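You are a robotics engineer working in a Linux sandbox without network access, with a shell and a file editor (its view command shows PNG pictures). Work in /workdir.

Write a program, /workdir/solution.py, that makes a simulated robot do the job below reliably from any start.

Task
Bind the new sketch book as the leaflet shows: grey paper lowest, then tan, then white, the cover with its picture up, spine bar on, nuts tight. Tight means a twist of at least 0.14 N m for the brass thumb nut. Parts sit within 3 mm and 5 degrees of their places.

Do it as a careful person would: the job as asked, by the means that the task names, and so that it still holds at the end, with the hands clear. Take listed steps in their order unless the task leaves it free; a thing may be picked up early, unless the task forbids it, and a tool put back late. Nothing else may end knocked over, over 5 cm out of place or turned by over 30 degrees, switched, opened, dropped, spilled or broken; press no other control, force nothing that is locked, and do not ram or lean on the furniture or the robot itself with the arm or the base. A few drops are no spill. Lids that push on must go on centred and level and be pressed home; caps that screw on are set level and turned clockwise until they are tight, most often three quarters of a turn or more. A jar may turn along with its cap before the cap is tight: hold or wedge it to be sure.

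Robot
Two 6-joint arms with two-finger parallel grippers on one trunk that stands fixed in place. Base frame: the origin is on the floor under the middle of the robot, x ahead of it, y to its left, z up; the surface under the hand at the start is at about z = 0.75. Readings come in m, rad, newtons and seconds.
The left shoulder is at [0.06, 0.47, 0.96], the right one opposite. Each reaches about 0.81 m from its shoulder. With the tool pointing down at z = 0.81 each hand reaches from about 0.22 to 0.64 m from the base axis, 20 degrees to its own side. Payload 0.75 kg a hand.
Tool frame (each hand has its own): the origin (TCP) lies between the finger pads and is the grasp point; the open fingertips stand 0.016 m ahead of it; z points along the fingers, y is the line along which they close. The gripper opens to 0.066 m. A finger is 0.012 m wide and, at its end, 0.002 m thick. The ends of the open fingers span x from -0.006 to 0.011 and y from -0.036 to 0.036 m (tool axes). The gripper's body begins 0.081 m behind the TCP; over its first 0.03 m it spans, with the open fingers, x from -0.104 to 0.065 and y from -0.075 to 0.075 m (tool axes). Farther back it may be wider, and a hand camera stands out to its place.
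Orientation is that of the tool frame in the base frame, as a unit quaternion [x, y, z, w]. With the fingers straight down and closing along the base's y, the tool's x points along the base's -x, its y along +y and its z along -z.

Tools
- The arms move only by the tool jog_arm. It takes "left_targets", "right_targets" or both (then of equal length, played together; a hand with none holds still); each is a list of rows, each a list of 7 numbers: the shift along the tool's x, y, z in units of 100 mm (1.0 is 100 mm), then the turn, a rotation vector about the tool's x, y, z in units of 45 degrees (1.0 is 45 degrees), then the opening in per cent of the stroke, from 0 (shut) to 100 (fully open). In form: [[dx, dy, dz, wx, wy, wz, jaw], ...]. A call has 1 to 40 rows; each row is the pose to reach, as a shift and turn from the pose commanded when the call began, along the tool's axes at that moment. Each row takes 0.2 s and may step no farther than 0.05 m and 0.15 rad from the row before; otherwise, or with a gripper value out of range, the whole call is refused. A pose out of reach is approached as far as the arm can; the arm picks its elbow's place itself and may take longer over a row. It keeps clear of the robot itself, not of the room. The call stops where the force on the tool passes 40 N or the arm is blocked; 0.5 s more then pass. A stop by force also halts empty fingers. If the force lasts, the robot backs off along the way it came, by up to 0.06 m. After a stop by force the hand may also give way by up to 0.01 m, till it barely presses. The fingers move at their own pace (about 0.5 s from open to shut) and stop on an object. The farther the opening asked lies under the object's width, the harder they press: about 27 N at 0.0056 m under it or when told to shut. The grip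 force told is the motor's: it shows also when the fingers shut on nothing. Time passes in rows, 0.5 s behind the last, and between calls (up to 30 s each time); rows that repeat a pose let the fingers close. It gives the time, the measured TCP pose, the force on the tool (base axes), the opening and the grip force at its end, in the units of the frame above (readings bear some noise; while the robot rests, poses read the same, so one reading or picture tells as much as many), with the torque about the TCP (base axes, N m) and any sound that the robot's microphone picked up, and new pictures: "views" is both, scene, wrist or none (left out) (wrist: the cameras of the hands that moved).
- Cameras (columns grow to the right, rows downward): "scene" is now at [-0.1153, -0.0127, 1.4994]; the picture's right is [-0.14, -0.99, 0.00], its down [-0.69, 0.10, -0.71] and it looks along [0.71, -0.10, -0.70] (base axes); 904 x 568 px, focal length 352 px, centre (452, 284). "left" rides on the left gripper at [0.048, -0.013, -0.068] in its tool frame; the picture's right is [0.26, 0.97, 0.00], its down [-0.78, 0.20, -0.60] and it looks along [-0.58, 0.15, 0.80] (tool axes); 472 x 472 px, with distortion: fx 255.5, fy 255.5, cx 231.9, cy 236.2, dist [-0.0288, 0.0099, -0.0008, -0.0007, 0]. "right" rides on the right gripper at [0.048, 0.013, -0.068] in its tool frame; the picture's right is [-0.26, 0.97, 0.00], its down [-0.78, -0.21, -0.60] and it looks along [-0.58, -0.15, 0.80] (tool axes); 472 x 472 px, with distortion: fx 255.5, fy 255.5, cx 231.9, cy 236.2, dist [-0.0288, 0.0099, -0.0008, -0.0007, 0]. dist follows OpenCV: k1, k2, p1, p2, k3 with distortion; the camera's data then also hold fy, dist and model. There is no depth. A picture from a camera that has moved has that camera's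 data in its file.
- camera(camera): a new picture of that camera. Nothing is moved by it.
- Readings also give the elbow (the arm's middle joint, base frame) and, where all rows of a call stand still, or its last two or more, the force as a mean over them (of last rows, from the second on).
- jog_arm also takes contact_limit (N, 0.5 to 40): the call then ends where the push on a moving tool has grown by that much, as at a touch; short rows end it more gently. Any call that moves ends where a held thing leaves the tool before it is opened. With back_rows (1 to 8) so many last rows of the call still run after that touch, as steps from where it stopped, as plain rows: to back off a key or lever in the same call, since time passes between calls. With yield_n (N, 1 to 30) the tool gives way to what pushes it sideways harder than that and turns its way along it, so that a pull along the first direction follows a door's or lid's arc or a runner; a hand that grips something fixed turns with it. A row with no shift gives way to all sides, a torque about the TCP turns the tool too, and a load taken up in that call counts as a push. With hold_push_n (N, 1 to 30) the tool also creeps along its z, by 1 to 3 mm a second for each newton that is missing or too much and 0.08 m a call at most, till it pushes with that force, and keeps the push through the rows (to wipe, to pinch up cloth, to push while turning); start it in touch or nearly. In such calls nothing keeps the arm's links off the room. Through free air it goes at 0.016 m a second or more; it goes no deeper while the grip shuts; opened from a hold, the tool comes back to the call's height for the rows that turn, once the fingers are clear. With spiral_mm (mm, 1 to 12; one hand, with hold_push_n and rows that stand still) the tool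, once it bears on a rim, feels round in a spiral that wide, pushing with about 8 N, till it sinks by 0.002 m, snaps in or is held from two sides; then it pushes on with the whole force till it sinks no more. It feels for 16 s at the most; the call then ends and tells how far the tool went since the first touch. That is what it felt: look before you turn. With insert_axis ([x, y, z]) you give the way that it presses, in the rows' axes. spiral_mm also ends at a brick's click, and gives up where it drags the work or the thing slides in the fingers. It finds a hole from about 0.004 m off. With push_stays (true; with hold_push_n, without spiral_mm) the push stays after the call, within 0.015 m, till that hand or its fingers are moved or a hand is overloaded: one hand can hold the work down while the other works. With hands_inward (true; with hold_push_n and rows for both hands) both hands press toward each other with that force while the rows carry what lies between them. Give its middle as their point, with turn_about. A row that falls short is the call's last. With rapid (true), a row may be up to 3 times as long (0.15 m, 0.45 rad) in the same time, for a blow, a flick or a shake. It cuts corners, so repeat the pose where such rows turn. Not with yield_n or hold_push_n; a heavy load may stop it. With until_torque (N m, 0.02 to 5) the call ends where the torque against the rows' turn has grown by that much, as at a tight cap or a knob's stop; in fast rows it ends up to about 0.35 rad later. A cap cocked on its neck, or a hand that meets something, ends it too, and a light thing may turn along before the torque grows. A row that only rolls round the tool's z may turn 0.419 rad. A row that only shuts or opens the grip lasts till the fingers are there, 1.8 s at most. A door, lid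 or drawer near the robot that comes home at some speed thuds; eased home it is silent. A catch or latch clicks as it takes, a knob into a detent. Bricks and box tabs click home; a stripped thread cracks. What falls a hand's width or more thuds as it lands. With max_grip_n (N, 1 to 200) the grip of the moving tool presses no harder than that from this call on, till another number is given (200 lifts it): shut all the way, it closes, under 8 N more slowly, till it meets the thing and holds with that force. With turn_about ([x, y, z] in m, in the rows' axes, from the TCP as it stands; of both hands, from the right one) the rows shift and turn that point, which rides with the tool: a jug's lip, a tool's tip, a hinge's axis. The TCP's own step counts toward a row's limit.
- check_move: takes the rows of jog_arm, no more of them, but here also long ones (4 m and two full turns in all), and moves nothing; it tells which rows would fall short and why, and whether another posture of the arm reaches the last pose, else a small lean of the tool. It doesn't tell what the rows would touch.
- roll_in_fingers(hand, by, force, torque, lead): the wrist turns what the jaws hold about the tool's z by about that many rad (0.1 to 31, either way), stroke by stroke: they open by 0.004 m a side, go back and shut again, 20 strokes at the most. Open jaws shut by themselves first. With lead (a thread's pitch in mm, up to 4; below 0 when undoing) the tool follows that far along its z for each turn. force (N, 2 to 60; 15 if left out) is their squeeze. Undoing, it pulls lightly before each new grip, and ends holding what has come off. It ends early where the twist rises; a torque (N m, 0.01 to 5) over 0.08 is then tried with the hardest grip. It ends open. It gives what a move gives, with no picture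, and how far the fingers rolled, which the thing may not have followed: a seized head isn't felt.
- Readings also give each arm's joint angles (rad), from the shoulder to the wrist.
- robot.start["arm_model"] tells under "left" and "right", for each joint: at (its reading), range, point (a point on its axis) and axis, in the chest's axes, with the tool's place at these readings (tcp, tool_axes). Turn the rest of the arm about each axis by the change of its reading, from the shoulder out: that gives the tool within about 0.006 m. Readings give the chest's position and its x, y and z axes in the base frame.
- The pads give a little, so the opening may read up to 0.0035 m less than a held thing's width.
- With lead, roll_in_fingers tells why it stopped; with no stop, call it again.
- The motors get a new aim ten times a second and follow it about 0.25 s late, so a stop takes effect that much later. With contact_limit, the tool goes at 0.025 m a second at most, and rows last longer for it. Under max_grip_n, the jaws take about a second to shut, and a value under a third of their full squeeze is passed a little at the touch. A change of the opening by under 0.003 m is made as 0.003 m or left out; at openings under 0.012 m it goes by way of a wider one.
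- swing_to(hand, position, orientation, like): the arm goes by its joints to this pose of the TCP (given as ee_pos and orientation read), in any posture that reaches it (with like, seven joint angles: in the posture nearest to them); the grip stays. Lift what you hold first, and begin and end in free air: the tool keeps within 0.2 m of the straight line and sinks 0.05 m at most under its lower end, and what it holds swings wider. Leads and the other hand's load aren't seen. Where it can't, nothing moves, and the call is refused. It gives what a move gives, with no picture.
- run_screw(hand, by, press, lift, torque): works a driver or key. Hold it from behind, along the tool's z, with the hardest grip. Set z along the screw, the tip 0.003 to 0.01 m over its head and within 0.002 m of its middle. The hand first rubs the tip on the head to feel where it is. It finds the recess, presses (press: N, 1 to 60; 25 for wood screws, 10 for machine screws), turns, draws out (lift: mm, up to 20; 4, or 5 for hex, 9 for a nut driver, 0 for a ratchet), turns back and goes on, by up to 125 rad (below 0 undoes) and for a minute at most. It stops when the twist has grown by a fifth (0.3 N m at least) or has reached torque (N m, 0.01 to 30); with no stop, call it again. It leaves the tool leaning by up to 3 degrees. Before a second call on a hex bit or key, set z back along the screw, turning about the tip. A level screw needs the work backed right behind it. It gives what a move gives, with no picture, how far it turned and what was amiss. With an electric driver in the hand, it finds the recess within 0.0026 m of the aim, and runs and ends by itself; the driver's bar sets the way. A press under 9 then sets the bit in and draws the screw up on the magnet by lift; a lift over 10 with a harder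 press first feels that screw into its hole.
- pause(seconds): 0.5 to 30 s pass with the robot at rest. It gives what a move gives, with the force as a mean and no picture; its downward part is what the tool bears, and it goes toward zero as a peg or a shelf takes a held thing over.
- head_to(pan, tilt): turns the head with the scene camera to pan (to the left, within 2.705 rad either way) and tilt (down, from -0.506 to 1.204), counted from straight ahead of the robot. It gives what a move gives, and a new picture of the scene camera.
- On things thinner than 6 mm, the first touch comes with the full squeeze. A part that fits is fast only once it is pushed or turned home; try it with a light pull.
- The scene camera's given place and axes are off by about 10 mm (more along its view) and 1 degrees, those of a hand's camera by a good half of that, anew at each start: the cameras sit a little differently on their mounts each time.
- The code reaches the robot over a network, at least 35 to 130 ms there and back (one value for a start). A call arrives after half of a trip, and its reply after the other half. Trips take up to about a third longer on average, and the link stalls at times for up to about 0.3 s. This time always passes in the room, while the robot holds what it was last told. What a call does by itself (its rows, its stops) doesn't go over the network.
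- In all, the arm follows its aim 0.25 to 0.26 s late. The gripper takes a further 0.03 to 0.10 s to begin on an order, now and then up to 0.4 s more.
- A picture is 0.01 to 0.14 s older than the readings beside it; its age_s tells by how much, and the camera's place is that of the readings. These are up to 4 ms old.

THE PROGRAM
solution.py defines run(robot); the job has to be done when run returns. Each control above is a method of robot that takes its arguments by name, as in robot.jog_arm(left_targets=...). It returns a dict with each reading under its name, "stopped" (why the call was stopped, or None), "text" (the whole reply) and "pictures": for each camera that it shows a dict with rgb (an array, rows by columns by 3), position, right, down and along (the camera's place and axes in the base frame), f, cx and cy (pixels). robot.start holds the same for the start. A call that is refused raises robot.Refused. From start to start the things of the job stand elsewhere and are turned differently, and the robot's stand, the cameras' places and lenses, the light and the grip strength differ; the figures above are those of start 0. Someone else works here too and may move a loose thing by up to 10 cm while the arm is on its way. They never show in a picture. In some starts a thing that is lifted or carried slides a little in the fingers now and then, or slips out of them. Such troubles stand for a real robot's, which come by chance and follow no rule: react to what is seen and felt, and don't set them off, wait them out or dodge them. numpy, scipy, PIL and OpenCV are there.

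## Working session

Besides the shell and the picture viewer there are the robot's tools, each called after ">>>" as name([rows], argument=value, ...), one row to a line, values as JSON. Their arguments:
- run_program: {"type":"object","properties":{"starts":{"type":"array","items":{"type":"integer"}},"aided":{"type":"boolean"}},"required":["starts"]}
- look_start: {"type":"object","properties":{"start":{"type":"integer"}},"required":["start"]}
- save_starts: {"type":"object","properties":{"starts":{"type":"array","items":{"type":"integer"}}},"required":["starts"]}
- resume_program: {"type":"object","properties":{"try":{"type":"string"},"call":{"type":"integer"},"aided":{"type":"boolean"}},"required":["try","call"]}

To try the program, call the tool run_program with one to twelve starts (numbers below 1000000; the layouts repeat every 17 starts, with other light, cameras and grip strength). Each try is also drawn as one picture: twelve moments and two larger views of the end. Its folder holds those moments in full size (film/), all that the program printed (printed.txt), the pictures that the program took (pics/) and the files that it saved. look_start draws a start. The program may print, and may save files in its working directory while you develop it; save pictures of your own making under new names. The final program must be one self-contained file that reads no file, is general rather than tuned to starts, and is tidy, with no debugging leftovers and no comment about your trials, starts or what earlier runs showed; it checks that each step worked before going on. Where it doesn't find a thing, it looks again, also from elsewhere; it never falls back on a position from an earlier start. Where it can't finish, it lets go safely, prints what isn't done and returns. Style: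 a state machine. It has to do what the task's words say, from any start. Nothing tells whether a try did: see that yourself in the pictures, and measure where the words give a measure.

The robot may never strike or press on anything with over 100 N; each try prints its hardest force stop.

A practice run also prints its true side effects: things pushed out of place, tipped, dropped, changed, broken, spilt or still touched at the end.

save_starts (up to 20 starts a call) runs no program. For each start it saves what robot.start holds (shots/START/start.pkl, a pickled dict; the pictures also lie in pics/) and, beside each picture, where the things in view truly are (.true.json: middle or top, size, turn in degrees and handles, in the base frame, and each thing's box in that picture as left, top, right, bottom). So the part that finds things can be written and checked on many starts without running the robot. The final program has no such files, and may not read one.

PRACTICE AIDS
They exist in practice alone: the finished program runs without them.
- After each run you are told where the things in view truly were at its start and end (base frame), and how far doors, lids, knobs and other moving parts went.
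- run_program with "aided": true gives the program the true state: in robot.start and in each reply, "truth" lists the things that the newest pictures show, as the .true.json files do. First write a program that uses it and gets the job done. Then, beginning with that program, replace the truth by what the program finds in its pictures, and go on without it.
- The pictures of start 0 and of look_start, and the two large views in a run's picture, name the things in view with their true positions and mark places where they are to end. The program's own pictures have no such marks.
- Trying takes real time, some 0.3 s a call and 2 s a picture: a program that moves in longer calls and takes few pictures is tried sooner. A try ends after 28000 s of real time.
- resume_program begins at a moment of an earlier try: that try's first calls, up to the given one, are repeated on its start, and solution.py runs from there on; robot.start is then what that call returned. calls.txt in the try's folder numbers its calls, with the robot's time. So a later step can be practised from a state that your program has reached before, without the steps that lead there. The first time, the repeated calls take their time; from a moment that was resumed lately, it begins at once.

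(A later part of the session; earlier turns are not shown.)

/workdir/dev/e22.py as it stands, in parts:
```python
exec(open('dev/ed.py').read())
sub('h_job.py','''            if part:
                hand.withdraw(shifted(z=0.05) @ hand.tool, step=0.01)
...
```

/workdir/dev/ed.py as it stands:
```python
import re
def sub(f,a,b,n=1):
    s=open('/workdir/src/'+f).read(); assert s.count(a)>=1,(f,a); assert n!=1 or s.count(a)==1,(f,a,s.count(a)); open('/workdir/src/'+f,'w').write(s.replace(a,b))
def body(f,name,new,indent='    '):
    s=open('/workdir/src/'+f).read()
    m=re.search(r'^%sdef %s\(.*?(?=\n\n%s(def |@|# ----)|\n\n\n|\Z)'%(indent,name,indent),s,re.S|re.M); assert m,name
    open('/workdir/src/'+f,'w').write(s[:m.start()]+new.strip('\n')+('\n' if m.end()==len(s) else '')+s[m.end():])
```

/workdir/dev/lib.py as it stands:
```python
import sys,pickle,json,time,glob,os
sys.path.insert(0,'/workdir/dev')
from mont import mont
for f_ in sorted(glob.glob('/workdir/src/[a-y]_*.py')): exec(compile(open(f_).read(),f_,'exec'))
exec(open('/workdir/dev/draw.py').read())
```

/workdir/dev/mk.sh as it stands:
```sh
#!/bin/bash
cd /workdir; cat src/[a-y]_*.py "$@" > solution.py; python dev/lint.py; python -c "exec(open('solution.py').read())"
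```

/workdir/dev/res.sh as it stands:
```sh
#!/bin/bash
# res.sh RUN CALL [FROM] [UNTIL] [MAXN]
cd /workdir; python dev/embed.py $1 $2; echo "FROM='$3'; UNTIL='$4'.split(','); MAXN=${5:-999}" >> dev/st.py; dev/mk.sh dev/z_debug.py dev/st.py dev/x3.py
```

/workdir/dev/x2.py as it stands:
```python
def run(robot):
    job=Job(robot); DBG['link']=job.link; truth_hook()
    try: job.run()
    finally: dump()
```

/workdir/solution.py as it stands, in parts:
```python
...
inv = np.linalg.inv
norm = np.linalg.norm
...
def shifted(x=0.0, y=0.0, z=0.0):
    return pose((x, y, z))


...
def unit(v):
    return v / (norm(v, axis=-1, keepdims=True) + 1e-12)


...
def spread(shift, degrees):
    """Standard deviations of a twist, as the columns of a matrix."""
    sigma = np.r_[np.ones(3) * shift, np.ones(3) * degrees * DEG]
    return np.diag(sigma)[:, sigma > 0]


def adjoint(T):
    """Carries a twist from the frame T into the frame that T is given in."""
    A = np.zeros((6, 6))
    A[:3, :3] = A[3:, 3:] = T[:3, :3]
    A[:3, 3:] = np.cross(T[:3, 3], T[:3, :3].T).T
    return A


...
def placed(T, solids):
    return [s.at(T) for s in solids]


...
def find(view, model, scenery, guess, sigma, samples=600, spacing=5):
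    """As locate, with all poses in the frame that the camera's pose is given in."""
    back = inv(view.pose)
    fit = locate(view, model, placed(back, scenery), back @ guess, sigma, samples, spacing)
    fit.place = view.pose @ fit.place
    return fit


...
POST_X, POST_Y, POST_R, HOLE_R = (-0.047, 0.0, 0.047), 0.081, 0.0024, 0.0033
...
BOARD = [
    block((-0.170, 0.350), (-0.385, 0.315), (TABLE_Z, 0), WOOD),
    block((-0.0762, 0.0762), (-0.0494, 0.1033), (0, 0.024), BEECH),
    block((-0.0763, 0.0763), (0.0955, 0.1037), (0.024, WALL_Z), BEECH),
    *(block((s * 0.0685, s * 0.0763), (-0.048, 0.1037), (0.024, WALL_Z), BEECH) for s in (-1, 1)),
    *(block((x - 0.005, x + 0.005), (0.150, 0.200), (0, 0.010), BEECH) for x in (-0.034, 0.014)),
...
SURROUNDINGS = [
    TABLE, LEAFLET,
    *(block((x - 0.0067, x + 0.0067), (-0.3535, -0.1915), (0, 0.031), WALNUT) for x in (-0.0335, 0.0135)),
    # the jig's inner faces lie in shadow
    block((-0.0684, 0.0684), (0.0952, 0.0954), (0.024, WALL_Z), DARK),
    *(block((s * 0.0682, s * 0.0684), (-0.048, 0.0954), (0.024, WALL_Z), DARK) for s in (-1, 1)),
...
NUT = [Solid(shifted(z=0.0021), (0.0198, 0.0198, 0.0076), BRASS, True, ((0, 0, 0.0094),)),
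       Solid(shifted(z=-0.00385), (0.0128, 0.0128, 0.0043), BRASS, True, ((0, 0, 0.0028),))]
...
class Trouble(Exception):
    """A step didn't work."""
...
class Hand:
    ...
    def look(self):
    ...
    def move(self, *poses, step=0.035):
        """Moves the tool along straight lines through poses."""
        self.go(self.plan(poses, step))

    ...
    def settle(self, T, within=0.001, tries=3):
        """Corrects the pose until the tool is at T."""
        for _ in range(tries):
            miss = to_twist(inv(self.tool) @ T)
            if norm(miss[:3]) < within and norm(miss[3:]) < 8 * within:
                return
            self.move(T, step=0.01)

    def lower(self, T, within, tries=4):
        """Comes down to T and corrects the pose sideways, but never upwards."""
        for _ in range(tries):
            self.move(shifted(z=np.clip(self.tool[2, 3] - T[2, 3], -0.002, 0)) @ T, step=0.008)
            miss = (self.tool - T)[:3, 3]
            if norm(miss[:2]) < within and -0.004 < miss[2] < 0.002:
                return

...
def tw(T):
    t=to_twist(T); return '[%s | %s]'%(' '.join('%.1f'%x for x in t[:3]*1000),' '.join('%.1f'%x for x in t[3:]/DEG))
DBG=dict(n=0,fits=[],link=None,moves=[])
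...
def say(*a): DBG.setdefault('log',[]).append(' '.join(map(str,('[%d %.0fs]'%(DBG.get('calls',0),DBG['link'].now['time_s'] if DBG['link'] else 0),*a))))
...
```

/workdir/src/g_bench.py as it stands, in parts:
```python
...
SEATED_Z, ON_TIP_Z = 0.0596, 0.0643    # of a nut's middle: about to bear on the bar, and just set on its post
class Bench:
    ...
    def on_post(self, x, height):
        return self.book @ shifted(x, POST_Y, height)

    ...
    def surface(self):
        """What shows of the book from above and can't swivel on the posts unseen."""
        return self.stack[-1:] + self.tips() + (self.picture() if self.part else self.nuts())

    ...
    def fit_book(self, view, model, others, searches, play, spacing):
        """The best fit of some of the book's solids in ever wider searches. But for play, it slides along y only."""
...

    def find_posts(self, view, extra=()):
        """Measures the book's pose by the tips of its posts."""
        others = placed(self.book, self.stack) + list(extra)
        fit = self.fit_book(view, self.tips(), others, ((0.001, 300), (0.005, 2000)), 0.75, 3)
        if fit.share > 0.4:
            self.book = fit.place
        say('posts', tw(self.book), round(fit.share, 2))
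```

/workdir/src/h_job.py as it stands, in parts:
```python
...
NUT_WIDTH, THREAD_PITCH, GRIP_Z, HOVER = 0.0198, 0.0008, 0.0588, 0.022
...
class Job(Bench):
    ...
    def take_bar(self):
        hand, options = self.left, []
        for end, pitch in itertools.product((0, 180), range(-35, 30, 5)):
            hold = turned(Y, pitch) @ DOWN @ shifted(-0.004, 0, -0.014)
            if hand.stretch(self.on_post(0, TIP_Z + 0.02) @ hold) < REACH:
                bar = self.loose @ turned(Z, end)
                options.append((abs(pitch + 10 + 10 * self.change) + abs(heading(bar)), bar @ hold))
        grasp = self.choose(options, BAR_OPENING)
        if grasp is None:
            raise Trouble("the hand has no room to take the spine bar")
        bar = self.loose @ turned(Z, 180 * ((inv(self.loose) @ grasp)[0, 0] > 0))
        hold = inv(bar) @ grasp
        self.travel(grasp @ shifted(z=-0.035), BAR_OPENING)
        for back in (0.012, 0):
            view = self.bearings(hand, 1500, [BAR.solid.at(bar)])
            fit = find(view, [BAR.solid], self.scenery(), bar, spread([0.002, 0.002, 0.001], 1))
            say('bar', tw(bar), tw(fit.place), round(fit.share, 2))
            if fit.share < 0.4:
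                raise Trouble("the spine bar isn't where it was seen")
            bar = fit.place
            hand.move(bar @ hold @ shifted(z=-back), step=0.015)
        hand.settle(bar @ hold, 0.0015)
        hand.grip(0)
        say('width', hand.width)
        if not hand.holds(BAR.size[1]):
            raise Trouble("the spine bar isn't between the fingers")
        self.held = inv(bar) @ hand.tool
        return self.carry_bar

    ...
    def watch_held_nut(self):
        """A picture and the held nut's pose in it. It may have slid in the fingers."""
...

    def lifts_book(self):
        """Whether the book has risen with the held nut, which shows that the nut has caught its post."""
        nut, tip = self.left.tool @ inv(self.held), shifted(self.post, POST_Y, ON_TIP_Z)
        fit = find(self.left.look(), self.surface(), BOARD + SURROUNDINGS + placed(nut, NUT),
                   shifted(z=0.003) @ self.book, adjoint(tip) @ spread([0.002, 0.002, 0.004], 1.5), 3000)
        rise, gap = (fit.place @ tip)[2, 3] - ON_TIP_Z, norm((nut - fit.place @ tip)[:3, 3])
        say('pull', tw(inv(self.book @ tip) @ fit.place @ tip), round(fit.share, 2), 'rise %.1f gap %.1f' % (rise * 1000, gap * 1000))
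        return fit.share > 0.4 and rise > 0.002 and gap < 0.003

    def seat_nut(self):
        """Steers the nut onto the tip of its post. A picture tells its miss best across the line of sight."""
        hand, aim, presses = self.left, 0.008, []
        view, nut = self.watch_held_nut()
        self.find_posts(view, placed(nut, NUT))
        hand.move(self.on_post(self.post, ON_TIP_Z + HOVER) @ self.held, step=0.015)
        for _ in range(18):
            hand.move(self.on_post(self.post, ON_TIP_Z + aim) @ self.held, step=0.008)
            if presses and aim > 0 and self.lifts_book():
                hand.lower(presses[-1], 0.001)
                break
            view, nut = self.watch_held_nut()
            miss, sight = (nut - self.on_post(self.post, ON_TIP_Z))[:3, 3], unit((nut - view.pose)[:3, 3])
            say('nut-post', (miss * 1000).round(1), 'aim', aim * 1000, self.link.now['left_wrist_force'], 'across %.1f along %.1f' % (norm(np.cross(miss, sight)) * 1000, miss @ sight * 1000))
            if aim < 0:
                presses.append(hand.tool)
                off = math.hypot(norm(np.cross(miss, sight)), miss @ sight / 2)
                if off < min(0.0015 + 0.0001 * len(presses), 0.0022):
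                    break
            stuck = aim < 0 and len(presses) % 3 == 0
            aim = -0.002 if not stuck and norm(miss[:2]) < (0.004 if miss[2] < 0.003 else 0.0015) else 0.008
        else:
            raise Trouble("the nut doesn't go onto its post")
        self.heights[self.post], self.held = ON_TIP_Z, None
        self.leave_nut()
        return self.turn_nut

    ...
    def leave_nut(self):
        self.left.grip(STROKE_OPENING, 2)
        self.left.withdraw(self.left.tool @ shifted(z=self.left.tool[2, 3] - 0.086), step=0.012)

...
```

```bash
cd /workdir && grep -h "SHORT" runs/064*/log.txt | cut -c1-220 | head; for d in runs/064*; do echo -n "${d: -3}: "; grep " tilt " $d/log.txt | awk '{printf "%s/%s ", $4,$5}'; grep -c "pull" $d/log.txt; done; echo; grep -v "^    fit" runs/064_start103/log.txt | grep -B48 -A3 "TROUBLE the nut doesn" | grep -v "slid \[" | cut -c1-170
```

```text
100: -11/1 -11/1 -11/1 -11/1 0
101: -11/1 -11/1 -11/1 -12/2 -10/0 0
102: -10/0 -10/0 -10/0 -10/0 -10/0 0
103: -11/1 -11/1 -10/0 -11/1 -10/0 6
104: -10/0 -10/0 -10/0 -10/0 4
t93: -10/0 -10/0 -10/0 -10/0 -10/0 0
t94: -11/1 -11/1 -11/1 -11/1 0
t95: -11/1 -11/1 -11/1 -12/2 -10/0 0
t96: -12/2 -11/1 -11/1 -12/2 -10/0 0
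t97: -10/0 -10/0 -10/0 -10/0 -10/0 0
t98: -10/0 -10/0 -10/0 -10/0 -10/0 3
t99: -10/0 -10/0 -10/0 -10/0 0

[411 580s] nut [0.3 0.2 0.0 | -0.0 -0.0 -0.0] 0.72 True
[411 580s] in hand [-0.4 0.1 -0.6 | 0.0 -0.0 -0.0] [ 3.4 -0.1 14.6] pitch 2
[411 580s] == carry_nut
[413 584s] == seat_nut
[414 584s] posts [0.8 2.3 0.0 | -0.0 0.0 0.4] 0.0
[417 587s] nut-post [ 1.3 -2.1  8.3] aim 8.0 [2.1, -1.7, 3.1] across 6.4 along -5.9
[419 588s] nut-post [-0.9  0.6  7.3] aim 8.0 [4.9, -8.9, -3.0] across 2.9 along -6.8
[421 590s] nut-post [ 1.2 -0.7  3.7] aim -2.0 [1.2, -2.2, 9.1] across 3.1 along -2.4
[423 591s] nut-post [ 1.4 -1.1  3.4] aim -2.0 [-5.8, 8.0, 8.2] across 3.3 along -1.9
[425 592s] pull [-1.0 0.4 -0.6 | -0.2 -0.2 -0.1] 0.95 rise -0.6 gap 6.1
[426 592s] nut-post [-1.2 -0.5  6.7] aim 8.0 [-1.3, 1.2, -4.4] across 3.1 along -6.1
[428 594s] nut-post [-1.3 -1.5  1.6] aim -2.0 [2.4, -3.9, 16.1] across 2.1 along -1.4
[430 595s] pull [-0.4 0.2 1.1 | 0.1 0.0 -0.1] 0.95 rise 1.1 gap 2.0
[431 595s] nut-post [-0.8  0.6  4.9] aim 8.0 [0.5, -4.1, -10.3] across 1.7 along -4.7
[433 596s] nut-post [-1.4 -2.   2.1] aim -2.0 [-1.4, -1.7, 16.8] across 2.8 along -1.6
[435 598s] nut-post [-1.  -2.3  1.7] aim -2.0 [0.3, -5.0, 18.2] across 2.9 along -1.0
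[437 599s] nut-post [-0.9 -2.4  1.5] aim -2.0 [-1.2, -2.8, 17.2] across 2.9 along -0.8
[439 601s] pull [0.4 0.9 0.1 | 0.5 -0.2 -0.1] 0.89 rise 0.1 gap 6.7
[440 601s] nut-post [2.4 0.5 8.7] aim 8.0 [3.5, -4.3, -4.4] across 6.2 along -6.6
[442 602s] pull [0.7 -0.2 2.9 | -0.0 -0.3 -0.2] 1.0 rise 2.9 gap 4.4
[443 602s] nut-post [-1.4  2.7  5.1] aim 8.0 [8.0, -10.3, -2.0] across 1.3 along -5.8
[445 604s] pull [-0.0 -0.2 2.0 | -0.0 -0.2 0.2] 1.0 rise 2.0 gap 2.5
[446 604s] nut-post [-1.7 -1.4  2. ] aim 8.0 [-6.9, 11.2, 1.4] across 2.3 along -2.0
[448 605s] nut-post [-1.1 -1.8  1.6] aim -2.0 [5.2, -10.4, 1.1] across 2.4 along -1.1
[450 606s] nut-post [-1.  -1.8  1.4] aim -2.0 [-1.8, -0.4, 12.2] across 2.3 along -1.0
[452 608s] nut-post [-0.8 -1.9  1.2] aim -2.0 [-6.3, 4.9, 11.3] across 2.2 along -0.7
[454 609s] pull [0.9 0.7 0.1 | 0.2 -0.2 -0.2] 1.0 rise 0.1 gap 2.0
[455 609s] nut-post [-0.1 -0.1  3.7] aim 8.0 [3.6, -8.9, -8.8] across 1.9 along -3.1
[457 610s] nut-post [ 3.8 -0.2  2.2] aim -2.0 [1.8, -4.1, 17.7] across 4.4 along -0.3
[457 610s] TROUBLE the nut doesn't go onto its post
[457 610s] == recover
[457 610s] == right_nut
[463 618s] set down [-92.5 241.8 7.2 | 0.2 -0.2 9.0] lean 0.26349759370681736
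```

```bash
cd /workdir && grep -B12 -A3 "TROUBLE the nut isn" runs/064_start98/log.txt | cut -c1-170; echo; grep -B16 -A1 "TROUBLE the left" runs/064_start94/log.txt | cut -c1-150
```

```text
[218 286s] nut-post [-1.3  0.1  6.4] aim 8.0 [-1.4, 1.8, -4.4] across 3.2 along -5.7
    fit 247 v79 l 11 solids share 0.80 n 70 cost 2.1 moved [-0.2 -1.2 1.0 | 0.1 -0.0 0.1]
    fit 248 v79 l 2 solids share 0.42 n 42 cost 0.2 moved [-0.4 0.6 0.0 | -0.0 0.0 0.0]
[220 288s]    slid [-0.4 0.6 0.0 | 0.0 0.0 0.0] 0.42
    fit 249 v79 l 2 solids share 0.54 n 53 cost 0.4 moved [-1.0 0.9 0.7 | 2.1 3.4 0.0]
[220 288s]    slid wide [-1.0 0.9 0.7 | 2.1 3.4 0.0] 0.54
[220 288s] nut-post [-1.3 -0.1  3.1] aim -2.0 [-0.9, -0.2, 11.6] across 1.2 along -3.2
    fit 250 v80 l 11 solids share 0.66 n 143 cost 6.8 moved [0.7 1.6 -1.3 | -0.0 -0.0 0.1]
    fit 251 v80 l 2 solids share 0.39 n 39 cost 1.2 moved [-0.6 -0.5 -1.0 | -0.0 -0.0 0.0]
[222 289s]    slid [-0.6 -0.5 -1.0 | -0.0 -0.0 0.0] 0.39
    fit 252 v80 l 2 solids share 0.53 n 53 cost 2.4 moved [-0.9 -0.5 -0.8 | 1.1 3.6 -0.1]
[222 289s]    slid wide [-0.9 -0.5 -0.8 | 1.1 3.6 -0.1] 0.53
[222 289s] TROUBLE the nut isn't seen in the fingers
[222 289s] == recover
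[224 294s] == take_up
[224 294s] == check_posts

[0 0s] == find_board
    fit 0 v1 s 8 solids share 0.65 n 357 cost 2.9 moved [-54.5 -20.3 9.9 | 0.6 0.4 0.9]
    fit 1 v2 l 2 solids share 1.00 n 100 cost 1.3 moved [-2.2 1.0 2.0 | -0.4 -0.4 0.1]
    fit 2 v3 r 2 solids share 1.00 n 97 cost 1.2 moved [-1.4 -1.2 3.9 | 0.3 0.0 0.4]
[8 9s] == survey
    fit 3 v4 r 11 solids share 0.75 n 175 cost 2.1 moved [-19.9 3.6 4.5 | 0.6 -1.4 -2.2]
    fit 4 v5 r 11 solids share 0.79 n 181 cost 2.5 moved [-0.7 1.7 -0.5 | -0.3 -0.1 0.2]
    fit 5 v6 r 11 solids share 0.91 n 166 cost 0.8 moved [0.7 -1.5 0.0 | 0.1 0.1 -0.0]
    fit 6 v7 l 11 solids share 0.74 n 207 cost 4.7 moved [3.2 12.3 -15.4 | -0.0 -2.0 -2.8]
    fit 7 v8 l 11 solids share 0.37 n 75 cost 5.7 moved [5.1 -1.7 8.2 | 0.3 -1.2 -0.7]
    fit 8 v8 l 11 solids share 0.39 n 77 cost 4.1 moved [4.8 -4.5 6.0 | 0.2 -1.1 -0.5]
[18 24s]    not placed
    fit 9 v9 l 11 solids share 0.37 n 113 cost 5.3 moved [-1.8 -0.6 2.3 | 1.1 1.1 0.2]
    fit 10 v9 l 11 solids share 0.48 n 120 cost 14.9 moved [2.4 -12.2 12.9 | 0.1 -0.5 -1.2]
[20 27s]    not placed
[20 27s] TROUBLE the left camera doesn't find the board
[20 27s] == recover
```

```bash
cd /workdir && cat dev/show.py; grep -n -A200 "^\[413 " runs/064_start103/log.txt | grep "fit\|nut-post" | head -44 | cut -c1-120
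```

```text
# show.py run cols scale fit-numbers (a-b ranges) ; vN shows the raw view
exec(open('/workdir/dev/lib.py').read())
def unplain(t): return Finger(t[0]) if len(t)==1 else Solid(*t)
def getview(d,n):
    p=pickle.load(open('%s/v%03d.pkl'%(d,n),'rb')); v=View.__new__(View); v.__dict__.update(p); v._blurred={}; v.pose=p.get('pose',p.get('told')); v.mask=np.zeros(v.rgb.shape[:2],np.uint8); return v
def getfit(d,fits,k):
    f=fits[k]; v=getview(d,f['n']); v.mask=np.unpackbits(f['mask'])[:v.mask.size].reshape(v.mask.shape)
    v.pose=f.get('pose',v.pose)
    return v,[unplain(t) for t in f['model']],[unplain(t) for t in f['others']],f
def rundir(s): return sorted(glob.glob('/workdir/runs/%s*'%s))[0] if not os.path.isdir('/workdir/runs/'+s) else '/workdir/runs/'+s
if __name__=='__main__':
    d=rundir(sys.argv[1]); fits=pickle.load(open(d+'/fits.pkl','rb')); ims=[]; s=float(sys.argv[3]); crop=None
    for a in sys.argv[4:]:
        if a[0]=='c': crop=[int(int(x)*s) for x in a[1:].split(',')]; continue
        raw=a[0]=='v'; a=a.lstrip('v'); lo,hi=(a.split('-')*2)[:2]
        for k in range(int(lo),int(hi)+1):
            if raw: im=drawv(getview(d,k),[],s); lab='v%d'%k
            else: v,m,o,f=getfit(d,fits,k); im=drawv(v,overlay(v,f['place'],m,o),s); lab='%d v%d %.2f'%(k,f['n'],f['share'])
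            if crop: im=im[crop[1]:crop[3],crop[0]:crop[2]].copy()
            cv2.putText(im,lab,(3,14),0,0.5,(255,0,255),1); ims.append(im)
    mont(ims,'/workdir/v/a.png',int(sys.argv[2]))
727-    fit 427 v104 l 13 solids share 0.89 n 174 cost 0.8 moved [1.0 0.2 0.4 | -0.2 0.1 -0.1]
728-    fit 428 v104 l 2 solids share 0.78 n 78 cost 0.2 moved [-0.3 0.1 0.4 | -0.0 -0.0 0.0]
730-    fit 429 v104 l 1 solids share 0.00 n 0 cost 0.0 moved [0.0 -0.0 0.0 | 0.0 -0.0 -0.0]
731-    fit 430 v104 l 1 solids share 0.00 n 0 cost 0.0 moved [0.0 -0.0 0.0 | 0.0 -0.0 -0.0]
733-    fit 431 v105 l 13 solids share 0.80 n 199 cost 1.9 moved [-0.8 -0.3 -0.9 | 0.0 0.0 0.0]
734-    fit 432 v105 l 2 solids share 0.75 n 68 cost 0.3 moved [0.7 0.4 -0.1 | -0.0 0.0 -0.0]
736-[417 587s] nut-post [ 1.3 -2.1  8.3] aim 8.0 [2.1, -1.7, 3.1] across 6.4 along -5.9
737-    fit 433 v106 l 13 solids share 0.83 n 177 cost 0.7 moved [0.5 0.2 -0.1 | -0.0 0.0 -0.1]
738-    fit 434 v106 l 2 solids share 0.67 n 67 cost 1.0 moved [-1.2 -0.2 0.6 | -0.0 -0.0 -0.0]
740-[419 588s] nut-post [-0.9  0.6  7.3] aim 8.0 [4.9, -8.9, -3.0] across 2.9 along -6.8
741-    fit 435 v107 l 13 solids share 0.80 n 173 cost 1.3 moved [-0.7 -0.0 -0.5 | 0.0 -0.0 0.0]
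742-    fit 436 v107 l 2 solids share 0.64 n 63 cost 0.4 moved [0.6 0.6 0.2 | 0.0 0.0 0.0]
744-[421 590s] nut-post [ 1.2 -0.7  3.7] aim -2.0 [1.2, -2.2, 9.1] across 3.1 along -2.4
745-    fit 437 v108 l 13 solids share 0.79 n 145 cost 3.4 moved [0.7 -0.9 0.3 | 0.1 0.1 -0.1]
746-    fit 438 v108 l 2 solids share 0.76 n 75 cost 0.6 moved [-0.5 -0.9 0.3 | -0.0 -0.0 0.0]
748-[423 591s] nut-post [ 1.4 -1.1  3.4] aim -2.0 [-5.8, 8.0, 8.2] across 3.3 along -1.9
749-    fit 439 v109 l 6 solids share 0.95 n 42 cost 1.2 moved [-0.9 0.1 -3.2 | -0.2 -0.2 -0.1]
751-    fit 440 v110 l 13 solids share 0.81 n 158 cost 2.9 moved [-0.1 -1.6 0.7 | 0.1 0.0 -0.0]
752-    fit 441 v110 l 2 solids share 0.63 n 62 cost 0.2 moved [0.4 0.6 0.1 | -0.0 -0.0 0.0]
754-[426 592s] nut-post [-1.2 -0.5  6.7] aim 8.0 [-1.3, 1.2, -4.4] across 3.1 along -6.1
755-    fit 442 v111 l 13 solids share 0.76 n 137 cost 0.9 moved [0.2 0.8 -0.4 | -0.1 -0.0 -0.0]
756-    fit 443 v111 l 2 solids share 0.69 n 68 cost 0.4 moved [-0.8 0.4 -0.1 | -0.0 -0.0 0.0]
758-[428 594s] nut-post [-1.3 -1.5  1.6] aim -2.0 [2.4, -3.9, 16.1] across 2.1 along -1.4
759-    fit 444 v112 l 6 solids share 0.95 n 39 cost 0.3 moved [-0.5 0.2 -2.1 | 0.1 0.0 -0.1]
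761-    fit 445 v113 l 13 solids share 0.74 n 150 cost 11.8 moved [-1.3 -1.4 2.5 | 0.0 -0.1 -0.1]
762-    fit 446 v113 l 2 solids share 0.77 n 75 cost 1.5 moved [0.9 1.1 0.8 | -0.0 0.0 0.0]
764-[431 595s] nut-post [-0.8  0.6  4.9] aim 8.0 [0.5, -4.1, -10.3] across 1.7 along -4.7
765-    fit 447 v114 l 13 solids share 0.63 n 137 cost 3.7 moved [0.4 1.6 -1.6 | -0.1 -0.0 0.0]
766-    fit 448 v114 l 2 solids share 0.67 n 66 cost 2.2 moved [-0.9 -1.4 -1.0 | -0.0 0.0 0.0]
768-[433 596s] nut-post [-1.4 -2.   2.1] aim -2.0 [-1.4, -1.7, 16.8] across 2.8 along -1.6
769-    fit 449 v115 l 13 solids share 0.62 n 136 cost 0.6 moved [0.3 0.4 -0.2 | -0.0 -0.0 0.0]
770-    fit 450 v115 l 2 solids share 0.62 n 61 cost 0.2 moved [0.0 0.2 0.4 | 0.0 -0.0 0.0]
772-[435 598s] nut-post [-1.  -2.3  1.7] aim -2.0 [0.3, -5.0, 18.2] across 2.9 along -1.0
773-    fit 451 v116 l 13 solids share 0.66 n 145 cost 1.8 moved [0.8 -0.2 -0.4 | 0.1 -0.0 0.0]
774-    fit 452 v116 l 2 solids share 0.57 n 55 cost 0.3 moved [0.0 -0.5 0.4 | -0.0 0.0 0.0]
776-[437 599s] nut-post [-0.9 -2.4  1.5] aim -2.0 [-1.2, -2.8, 17.2] across 2.9 along -0.8
777-    fit 453 v117 l 6 solids share 0.89 n 52 cost 0.9 moved [0.5 1.4 -3.4 | 0.5 -0.2 -0.1]
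779-    fit 454 v118 l 13 solids share 0.61 n 148 cost 4.9 moved [0.8 -1.6 1.3 | 0.3 0.1 -0.0]
780-    fit 455 v118 l 2 solids share 0.78 n 73 cost 0.0 moved [0.2 0.0 -0.0 | 0.0 0.0 -0.0]
782-[440 601s] nut-post [2.4 0.5 8.7] aim 8.0 [3.5, -4.3, -4.4] across 6.2 along -6.6
783-    fit 456 v119 l 6 solids share 1.00 n 36 cost 0.2 moved [0.8 -0.3 0.2 | -0.0 -0.3 -0.2]
785-    fit 457 v120 l 13 solids share 0.76 n 140 cost 6.7 moved [0.1 1.7 -1.2 | -0.1 -0.0 0.1]
786-    fit 458 v120 l 2 solids share 0.57 n 55 cost 0.8 moved [-0.6 0.9 -0.5 | 0.0 0.0 0.0]
788-[443 602s] nut-post [-1.4  2.7  5.1] aim 8.0 [8.0, -10.3, -2.0] across 1.3 along -5.8
```

```bash
cd /workdir && python dev/show.py 064_start103 4 0.85 427 433 437 439 443 451 452 453
```

```text
(no output)
```

View /workdir/v/a.png

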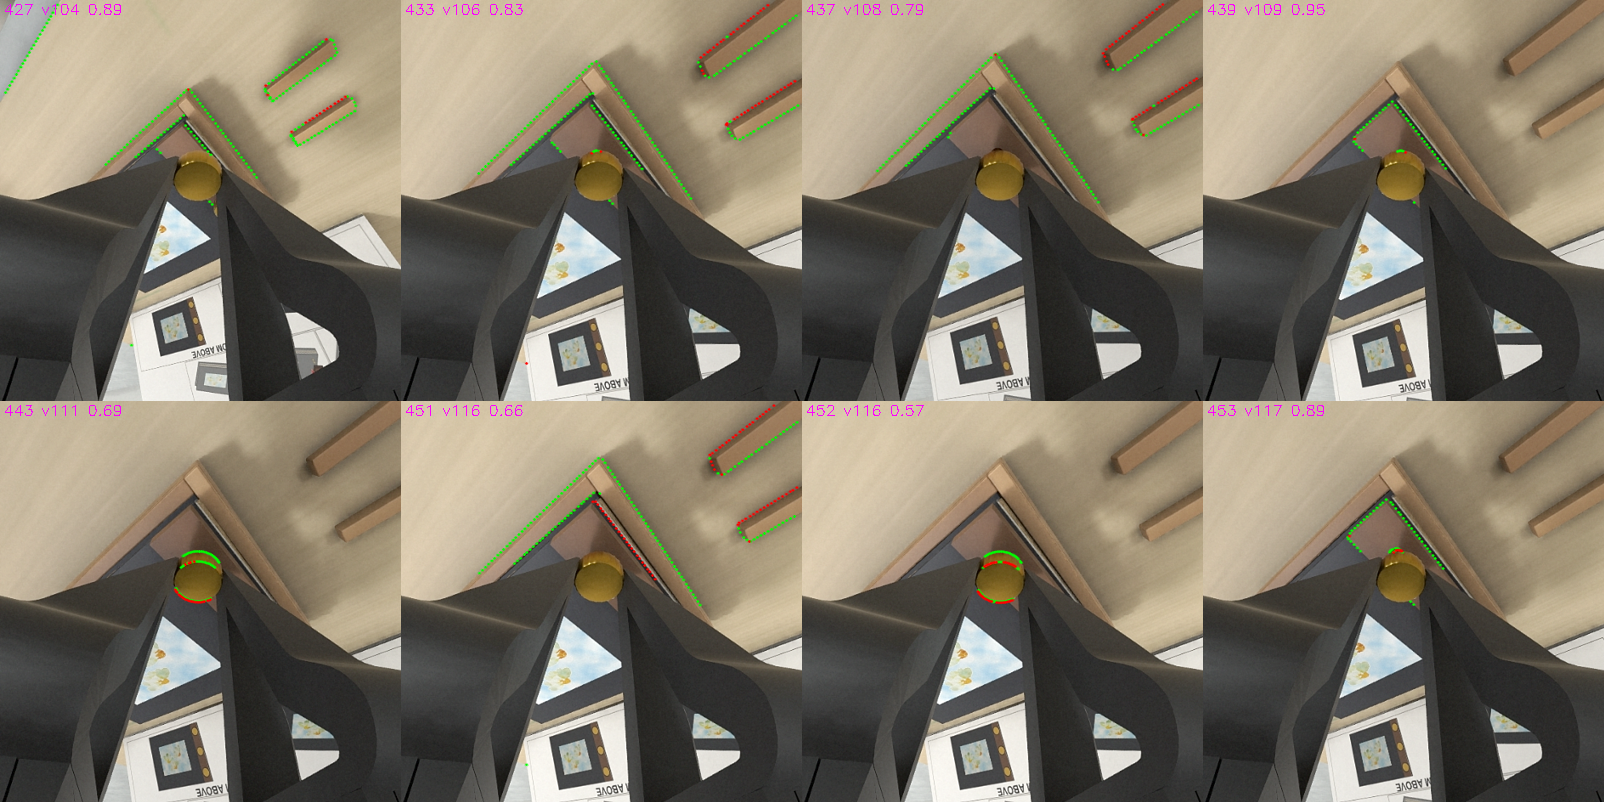

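```bash
cd /workdir && python dev/show.py 064_start94 4 0.85 6 7 9 10; grep -A14 "TROUBLE the left" runs/064_start94/log.txt | cut -c1-120; for d in runs/064*; do echo -n "${d: -3}:$(grep -c 'not placed' $d/log.txt) "; done
```

```text
[20 27s] TROUBLE the left camera doesn't find the board
[20 27s] == recover
[20 27s] == find_board
    fit 11 v10 s 8 solids share 0.65 n 363 cost 2.5 moved [-53.4 -19.3 9.4 | 0.5 0.3 0.9]
    fit 12 v11 l 2 solids share 1.00 n 100 cost 1.2 moved [-2.2 1.0 2.0 | -0.4 -0.4 0.1]
    fit 13 v12 r 2 solids share 1.00 n 97 cost 1.2 moved [-1.4 -1.2 3.9 | 0.3 0.0 0.4]
[28 38s] == survey
    fit 14 v13 r 11 solids share 0.76 n 185 cost 2.3 moved [-22.9 4.4 4.5 | 0.5 -1.3 -2.2]
    fit 15 v14 r 11 solids share 0.85 n 181 cost 2.7 moved [-0.2 1.4 0.4 | -0.1 -0.2 0.4]
    fit 16 v15 r 11 solids share 0.92 n 158 cost 1.4 moved [0.4 -2.0 -0.5 | 0.2 0.2 -0.1]
    fit 17 v16 l 11 solids share 0.78 n 199 cost 0.8 moved [-15.0 -1.0 1.9 | -0.4 1.4 -0.4]
    fit 18 v17 l 11 solids share 0.82 n 226 cost 2.5 moved [-5.9 -1.6 -1.7 | -0.1 0.1 0.1]
    fit 19 v18 l 11 solids share 0.82 n 252 cost 2.0 moved [0.6 1.9 0.6 | -0.0 0.3 -0.1]
[40 55s] == study_rack
    fit 20 v19 r 11 solids share 0.95 n 195 cost 1.1 moved [0.1 0.4 0.4 | -0.1 -0.0 0.1]
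100:0 101:2 102:0 103:3 104:2 t93:0 t94:2 t95:3 t96:0 t97:0 t98:6 t99:7 
```

View /workdir/v/a.png

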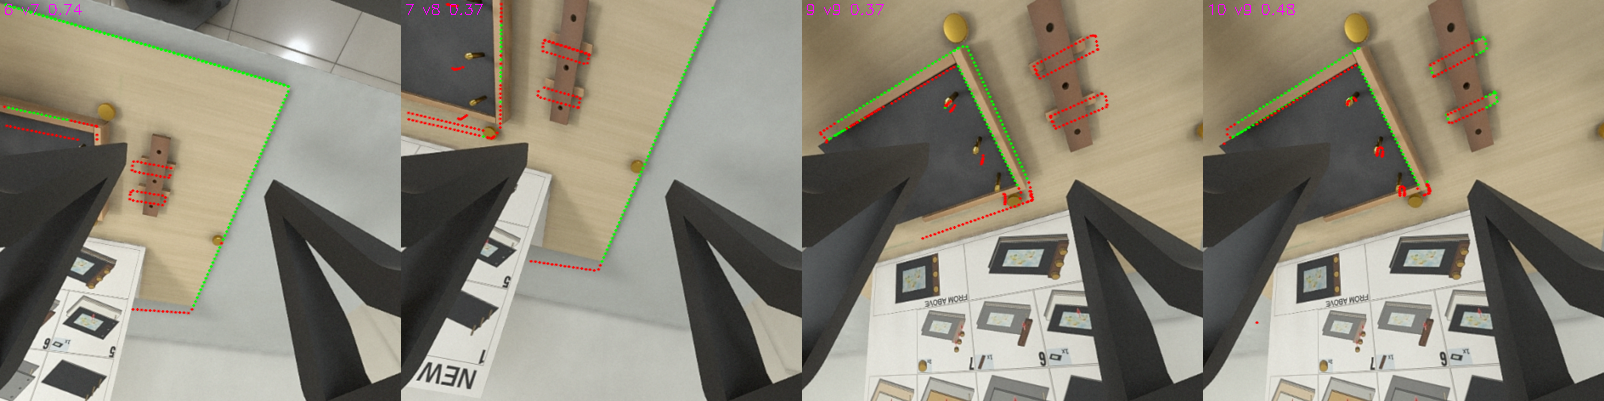

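```bash
cd /workdir && cat > dev/e23.py <<'E'
exec(open('dev/ed.py').read())
body('h_job.py','lifts_book','''
    def steer_nut(self, height, follow=False):
        """Moves the held nut to a height over its seat on the post's tip. Returns its miss and the line of sight."""
        self.left.move(self.on_post(self.post, ON_TIP_Z + height) @ self.held, step=0.008)
        view, nut = self.watch_held_nut()
        if follow:
            self.follow_book(view, placed(nut, NUT))
        miss, sight = (nut - self.on_post(self.post, ON_TIP_Z))[:3, 3], unit((nut - view.pose)[:3, 3])
        say('nut-post', (miss * 1000).round(1), 'aim', height * 1000, self.link.now['left_wrist_force'], 'across %.1f along %.1f' % (norm(np.cross(miss, sight)) * 1000, miss @ sight * 1000))
        return miss, sight

    def press_nut(self, within):
        """Presses the nut onto its post. A picture tells its miss best across the line of sight."""
        for press in range(3):
            miss, sight = self.steer_nut(-0.002, follow=press > 0)
            if DBG.get('noaccept', 0) > 0: DBG['noaccept'] -= 1; continue  # dev
            if math.hypot(norm(np.cross(miss, sight)), miss @ sight / 2) < within + 0.0001 * press:
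                return True
            if norm(miss[:2]) > (0.004 if miss[2] < 0.003 else 0.0015):
                break
        return False

    def nut_has_caught(self):
        """Lifts the nut a little. If the book comes along, the nut is on its thread, and both are set down again."""
        hand, pressed, tip = self.left, self.left.tool, shifted(self.post, POST_Y, ON_TIP_Z)
        hand.settle(shifted(z=0.008) @ pressed, 0.002)
        nut = hand.tool @ inv(self.held)
        fit = find(hand.look(), self.surface(), BOARD + SURROUNDINGS + placed(nut, NUT),
                   shifted(z=0.004) @ self.book, adjoint(tip) @ spread([0.0015, 0.0015, 0.004], 1.5), 3000)
        rise, gap = (fit.place @ tip)[2, 3] - ON_TIP_Z, norm((nut - fit.place @ tip)[:3, 3])
        say('pull', tw(inv(self.book @ tip) @ fit.place @ tip), round(fit.share, 2), 'rise %.1f gap %.1f hand %.1f' % (rise * 1000, gap * 1000, (hand.tool - pressed)[2, 3] * 1000))
        caught = fit.share > 0.4 and rise > 0.003 and gap < 0.004
        if caught:
            hand.lower(pressed, 0.001)
        return caught
''')
body('h_job.py','seat_nut','''
    def seat_nut(self):
        """Steers the nut over the tip of its post and presses it on."""
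        view, nut = self.watch_held_nut()
        self.find_posts(view, placed(nut, NUT))
        self.left.move(self.on_post(self.post, ON_TIP_Z + HOVER) @ self.held, step=0.015)
        leeways = [0.0016, 0.0018, 0.002, 0.002]
        for _ in range(12):
            miss, _ = self.steer_nut(0.008)
            if norm(miss[:2]) > (0.004 if miss[2] < 0.003 else 0.0015):
                continue
            if self.press_nut(leeways.pop(0)) or self.nut_has_caught():
                self.heights[self.post], self.held = ON_TIP_Z, None
                self.leave_nut()
                return self.turn_nut
            if not leeways:
                break
        raise Trouble("the nut doesn't go onto its post")
''')
sub('h_job.py','''        if fit.share < 0.4:
            raise Trouble("the nut isn't seen in the fingers")''','''        if fit.share < 0.3:
            raise Trouble("the nut isn't seen in the fingers")''')
sub('g_bench.py','''    def find_posts(self''','''    def follow_book(self, view, extra):
        """Corrects the book's pose where a hand may have dragged it a little."""
        fit = self.fit_book(view, self.surface(), placed(self.book, self.stack[:-1]) + extra, ((0.0015, 300),), 0, 4)
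        say('follow', tw(inv(self.book) @ fit.place), round(fit.share, 2), fit.count)
        if fit.share > 0.65:
            self.book = fit.place

    def find_posts(self''')
E
python dev/e23.py; grep "== seat_nut" runs/064_start103/log.txt;  dev/res.sh 064_start103 413 "" tighten_nut,check_posts 3 && echo "DBG['noaccept']=3" >> solution.py
```

```text
[197 264s] == seat_nut
[306 425s] == seat_nut
[413 584s] == seat_nut
[484 650s] == seat_nut
```

>>> resume_program(try="064_start103", call=413, aided=true)

```text
start 103: the program ran to its end; ended at 628 s after 40 calls; force stops 0; side effects: none; picture: runs/065_start103/film.png
truly, at the start (base frame, m): back cover with posts middle [0.425, -0.045, 0.804], turned -90.0 degrees; grey paper block middle [0.415, -0.295, 0.86], turned 161.0 degrees; tan paper block middle [0.415, -0.385, 0.86], turned 140.0 degrees; white paper block middle [0.415, -0.25, 0.86], turned 147.0 degrees; front cover with daisies middle [0.415, -0.338, 0.863], turned 90.0 degrees; spine bar middle [0.415, 0.13, 0.776], turned -90.0 degrees; brass thumb nut middle [0.387, 0.229, 0.769], turned -152.0 degrees; brass thumb nut middle [0.283, 0.224, 0.769], turned 30.0 degrees; brass thumb nut middle [0.513, 0.096, 0.769], turned -126.0 degrees; binding drawing board middle [0.515, -0.08, 0.773], turned -90.0 degrees; leaflet middle [0.672, -0.08, 0.895], turned -90.0 degrees
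truly, at the end (base frame, m): back cover with posts middle [0.425, -0.043, 0.804], turned -90.0 degrees; grey paper block middle [0.426, -0.041, 0.792], turned -90.0 degrees; tan paper block middle [0.424, -0.041, 0.797], turned -91.0 degrees; white paper block middle [0.425, -0.041, 0.802], turned -90.0 degrees; front cover with daisies middle [0.425, -0.043, 0.806], turned -90.0 degrees; spine bar middle [0.425, 0.039, 0.811], turned -90.0 degrees; brass thumb nut middle [0.425, 0.038, 0.821], turned -159.0 degrees; brass thumb nut middle [0.472, 0.038, 0.821], turned 21.0 degrees; brass thumb nut middle [0.378, 0.038, 0.825], turned -5.0 degrees; binding drawing board middle [0.515, -0.078, 0.773], turned -90.0 degrees; leaflet middle [0.672, -0.079, 0.895], turned -90.0 degrees; daisy card set middle [0.54, -0.757, 0.759], turned -93.0 degrees
```

```bash
cd /workdir && grep -v "^    fit" runs/065_start103/log.txt | grep -v "slid \[" | sed -E 's/spin\[[^b]*//; s/bras\[0.(42|47)[0-9], [0-9.]*, 0.821\] y[-0-9.]* t0 //g' | cut -c1-150 | head -44
```

```text
[413 584s] == seat_nut
[414 584s]      truth back[0.424, -0.043, 0.804] y-90.0 t0 bras[0.364, 0.059, 0.873] y-120.0 t0
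[414 584s] posts [0.8 2.3 0.0 | -0.0 0.0 0.4] 0.0
[417 587s]      truth back[0.424, -0.043, 0.804] y-90.0 t0 bras[0.38, 0.037, 0.834] y-120.0 t0
[417 587s] nut-post [ 1.1 -2.3  9. ] aim 8.0 [2.2, -2.2, 2.7] across 6.8 along -6.4
[419 588s]      truth back[0.424, -0.043, 0.804] y-90.0 t0 bras[0.379, 0.039, 0.832] y-120.0 t0
[419 588s] nut-post [-0.  -0.3  7.4] aim 8.0 [3.7, -5.6, -3.8] across 4.0 along -6.2
[421 590s]      truth back[0.426, -0.043, 0.804] y-90.0 t0 bras[0.379, 0.038, 0.826] y-129.0 t0
[421 590s] nut-post [-0.8 -1.6  1.9] aim -2.0 [-4.6, 3.8, 7.2] across 2.2 along -1.4
[423 591s]      truth back[0.426, -0.044, 0.804] y-90.0 t0 bras[0.379, 0.037, 0.826] y-129.0 t0
[423 591s] follow [0.0 -0.9 -0.0 | -0.0 -0.0 0.0] 0.66 33
[423 591s] nut-post [-0.6 -0.8  1.7] aim -2.0 [-9.2, 11.4, 6.7] across 1.4 along -1.5
[425 592s]      truth back[0.426, -0.044, 0.804] y-90.0 t0 bras[0.379, 0.037, 0.826] y-129.0 t0
[425 592s] follow [-0.0 -0.1 0.0 | -0.0 -0.0 -0.0] 0.59 30
[425 592s] nut-post [-0.3 -0.8  1.8] aim -2.0 [-9.4, 11.9, 6.5] across 1.4 along -1.3
[429 595s]      truth back[0.425, -0.043, 0.804] y-90.0 t0 bras[0.38, 0.037, 0.835] y-128.0 t0
[429 595s] pull [0.2 0.7 1.4 | 0.3 -0.1 -0.3] 0.81 rise 1.4 gap 9.7 hand 9.2
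[431 596s]      truth back[0.425, -0.043, 0.804] y-90.0 t0 bras[0.378, 0.039, 0.829] y-129.0 t1
[431 596s] nut-post [-1.6  0.3  4.5] aim 8.0 [-6.9, 9.0, -0.7] across 1.4 along -4.6
[433 597s]      truth back[0.425, -0.043, 0.804] y-90.0 t0 bras[0.378, 0.037, 0.834] y-128.0 t1
[433 597s] nut-post [-0.9 -1.1  9.6] aim 8.0 [-0.8, 1.1, -5.1] across 5.1 along -8.2
[435 599s]      truth back[0.426, -0.043, 0.804] y-90.0 t0 bras[0.379, 0.038, 0.826] y-120.0 t0
[435 599s] nut-post [-0.8 -0.3  1.8] aim -2.0 [0.4, -2.9, 15.2] across 0.9 along -1.8
[437 601s] == turn_nut
[439 603s]      truth back[0.426, -0.043, 0.804] y-90.0 t0 bras[0.379, 0.038, 0.826] y-120.0 t0
[439 603s] book [0.8 1.0 0.0 | -0.0 0.0 0.4] 0.34
[439 603s]   post [0.2 -1.5 0.2 | 0.0 -0.0 0.0] 0.74 True
[439 603s] nut on post [-46.5  80.2  64.3] 0
[440 605s]    low tip [ 0.3  0.9 59.4] lean 0.1 j6 -2.70 w 29.8 0.1 F [-6.5, 8.5, -0.2] Tz 0.02
[442 607s]    shut tip [-1.   1.7 58.4] lean 0.5 j6 -2.70 w 19.6 19.5 F [-0.3, 3.4, 5.5] Tz -0.03
[443 612s]    turned 5.39 firm 0 height 63.6 tip [-0.8  0.5 57.6] lean 0.2 j6 2.69 w 19.1 17.1 F [-2.9, 2.7, 2.5] Tz 0.02
[445 614s] == turn_nut
[447 617s]      truth back[0.424, -0.043, 0.804] y-90.0 t0 bras[0.377, 0.039, 0.826] y-55.0 t0
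[447 617s] book [0.8 1.0 0.0 | -0.0 0.0 0.4] 0.28
[447 617s]   post [-1.0 -1.1 0.7 | 0.0 0.0 0.0] 0.64 True
[447 617s] nut on post [-47.8  80.9  63.6] 0
[448 619s]    low tip [-1.3  1.1 59. ] lean 0.3 j6 -2.70 w 30.1 0.1 F [1.6, -2.0, 3.0] Tz 0.02
[450 621s]    shut tip [-0.6  0.9 57.9] lean 0.2 j6 -2.70 w 19.3 18.9 F [2.6, -2.7, 9.7] Tz -0.00
[451 625s]    turned 5.39 firm 0 height 62.9 tip [-1.6 -0.3 57.9] lean 0.1 j6 2.69 w 19.3 18.8 F [-1.1, 1.5, 5.2] Tz 0.03
```

```bash
cd /workdir && sed -i "/DBG.get('noaccept', 0)/d" src/h_job.py && dev/mk.sh dev/z_debug.py dev/x2.py; cp -r src src_old8
```

```text
(no output)
```

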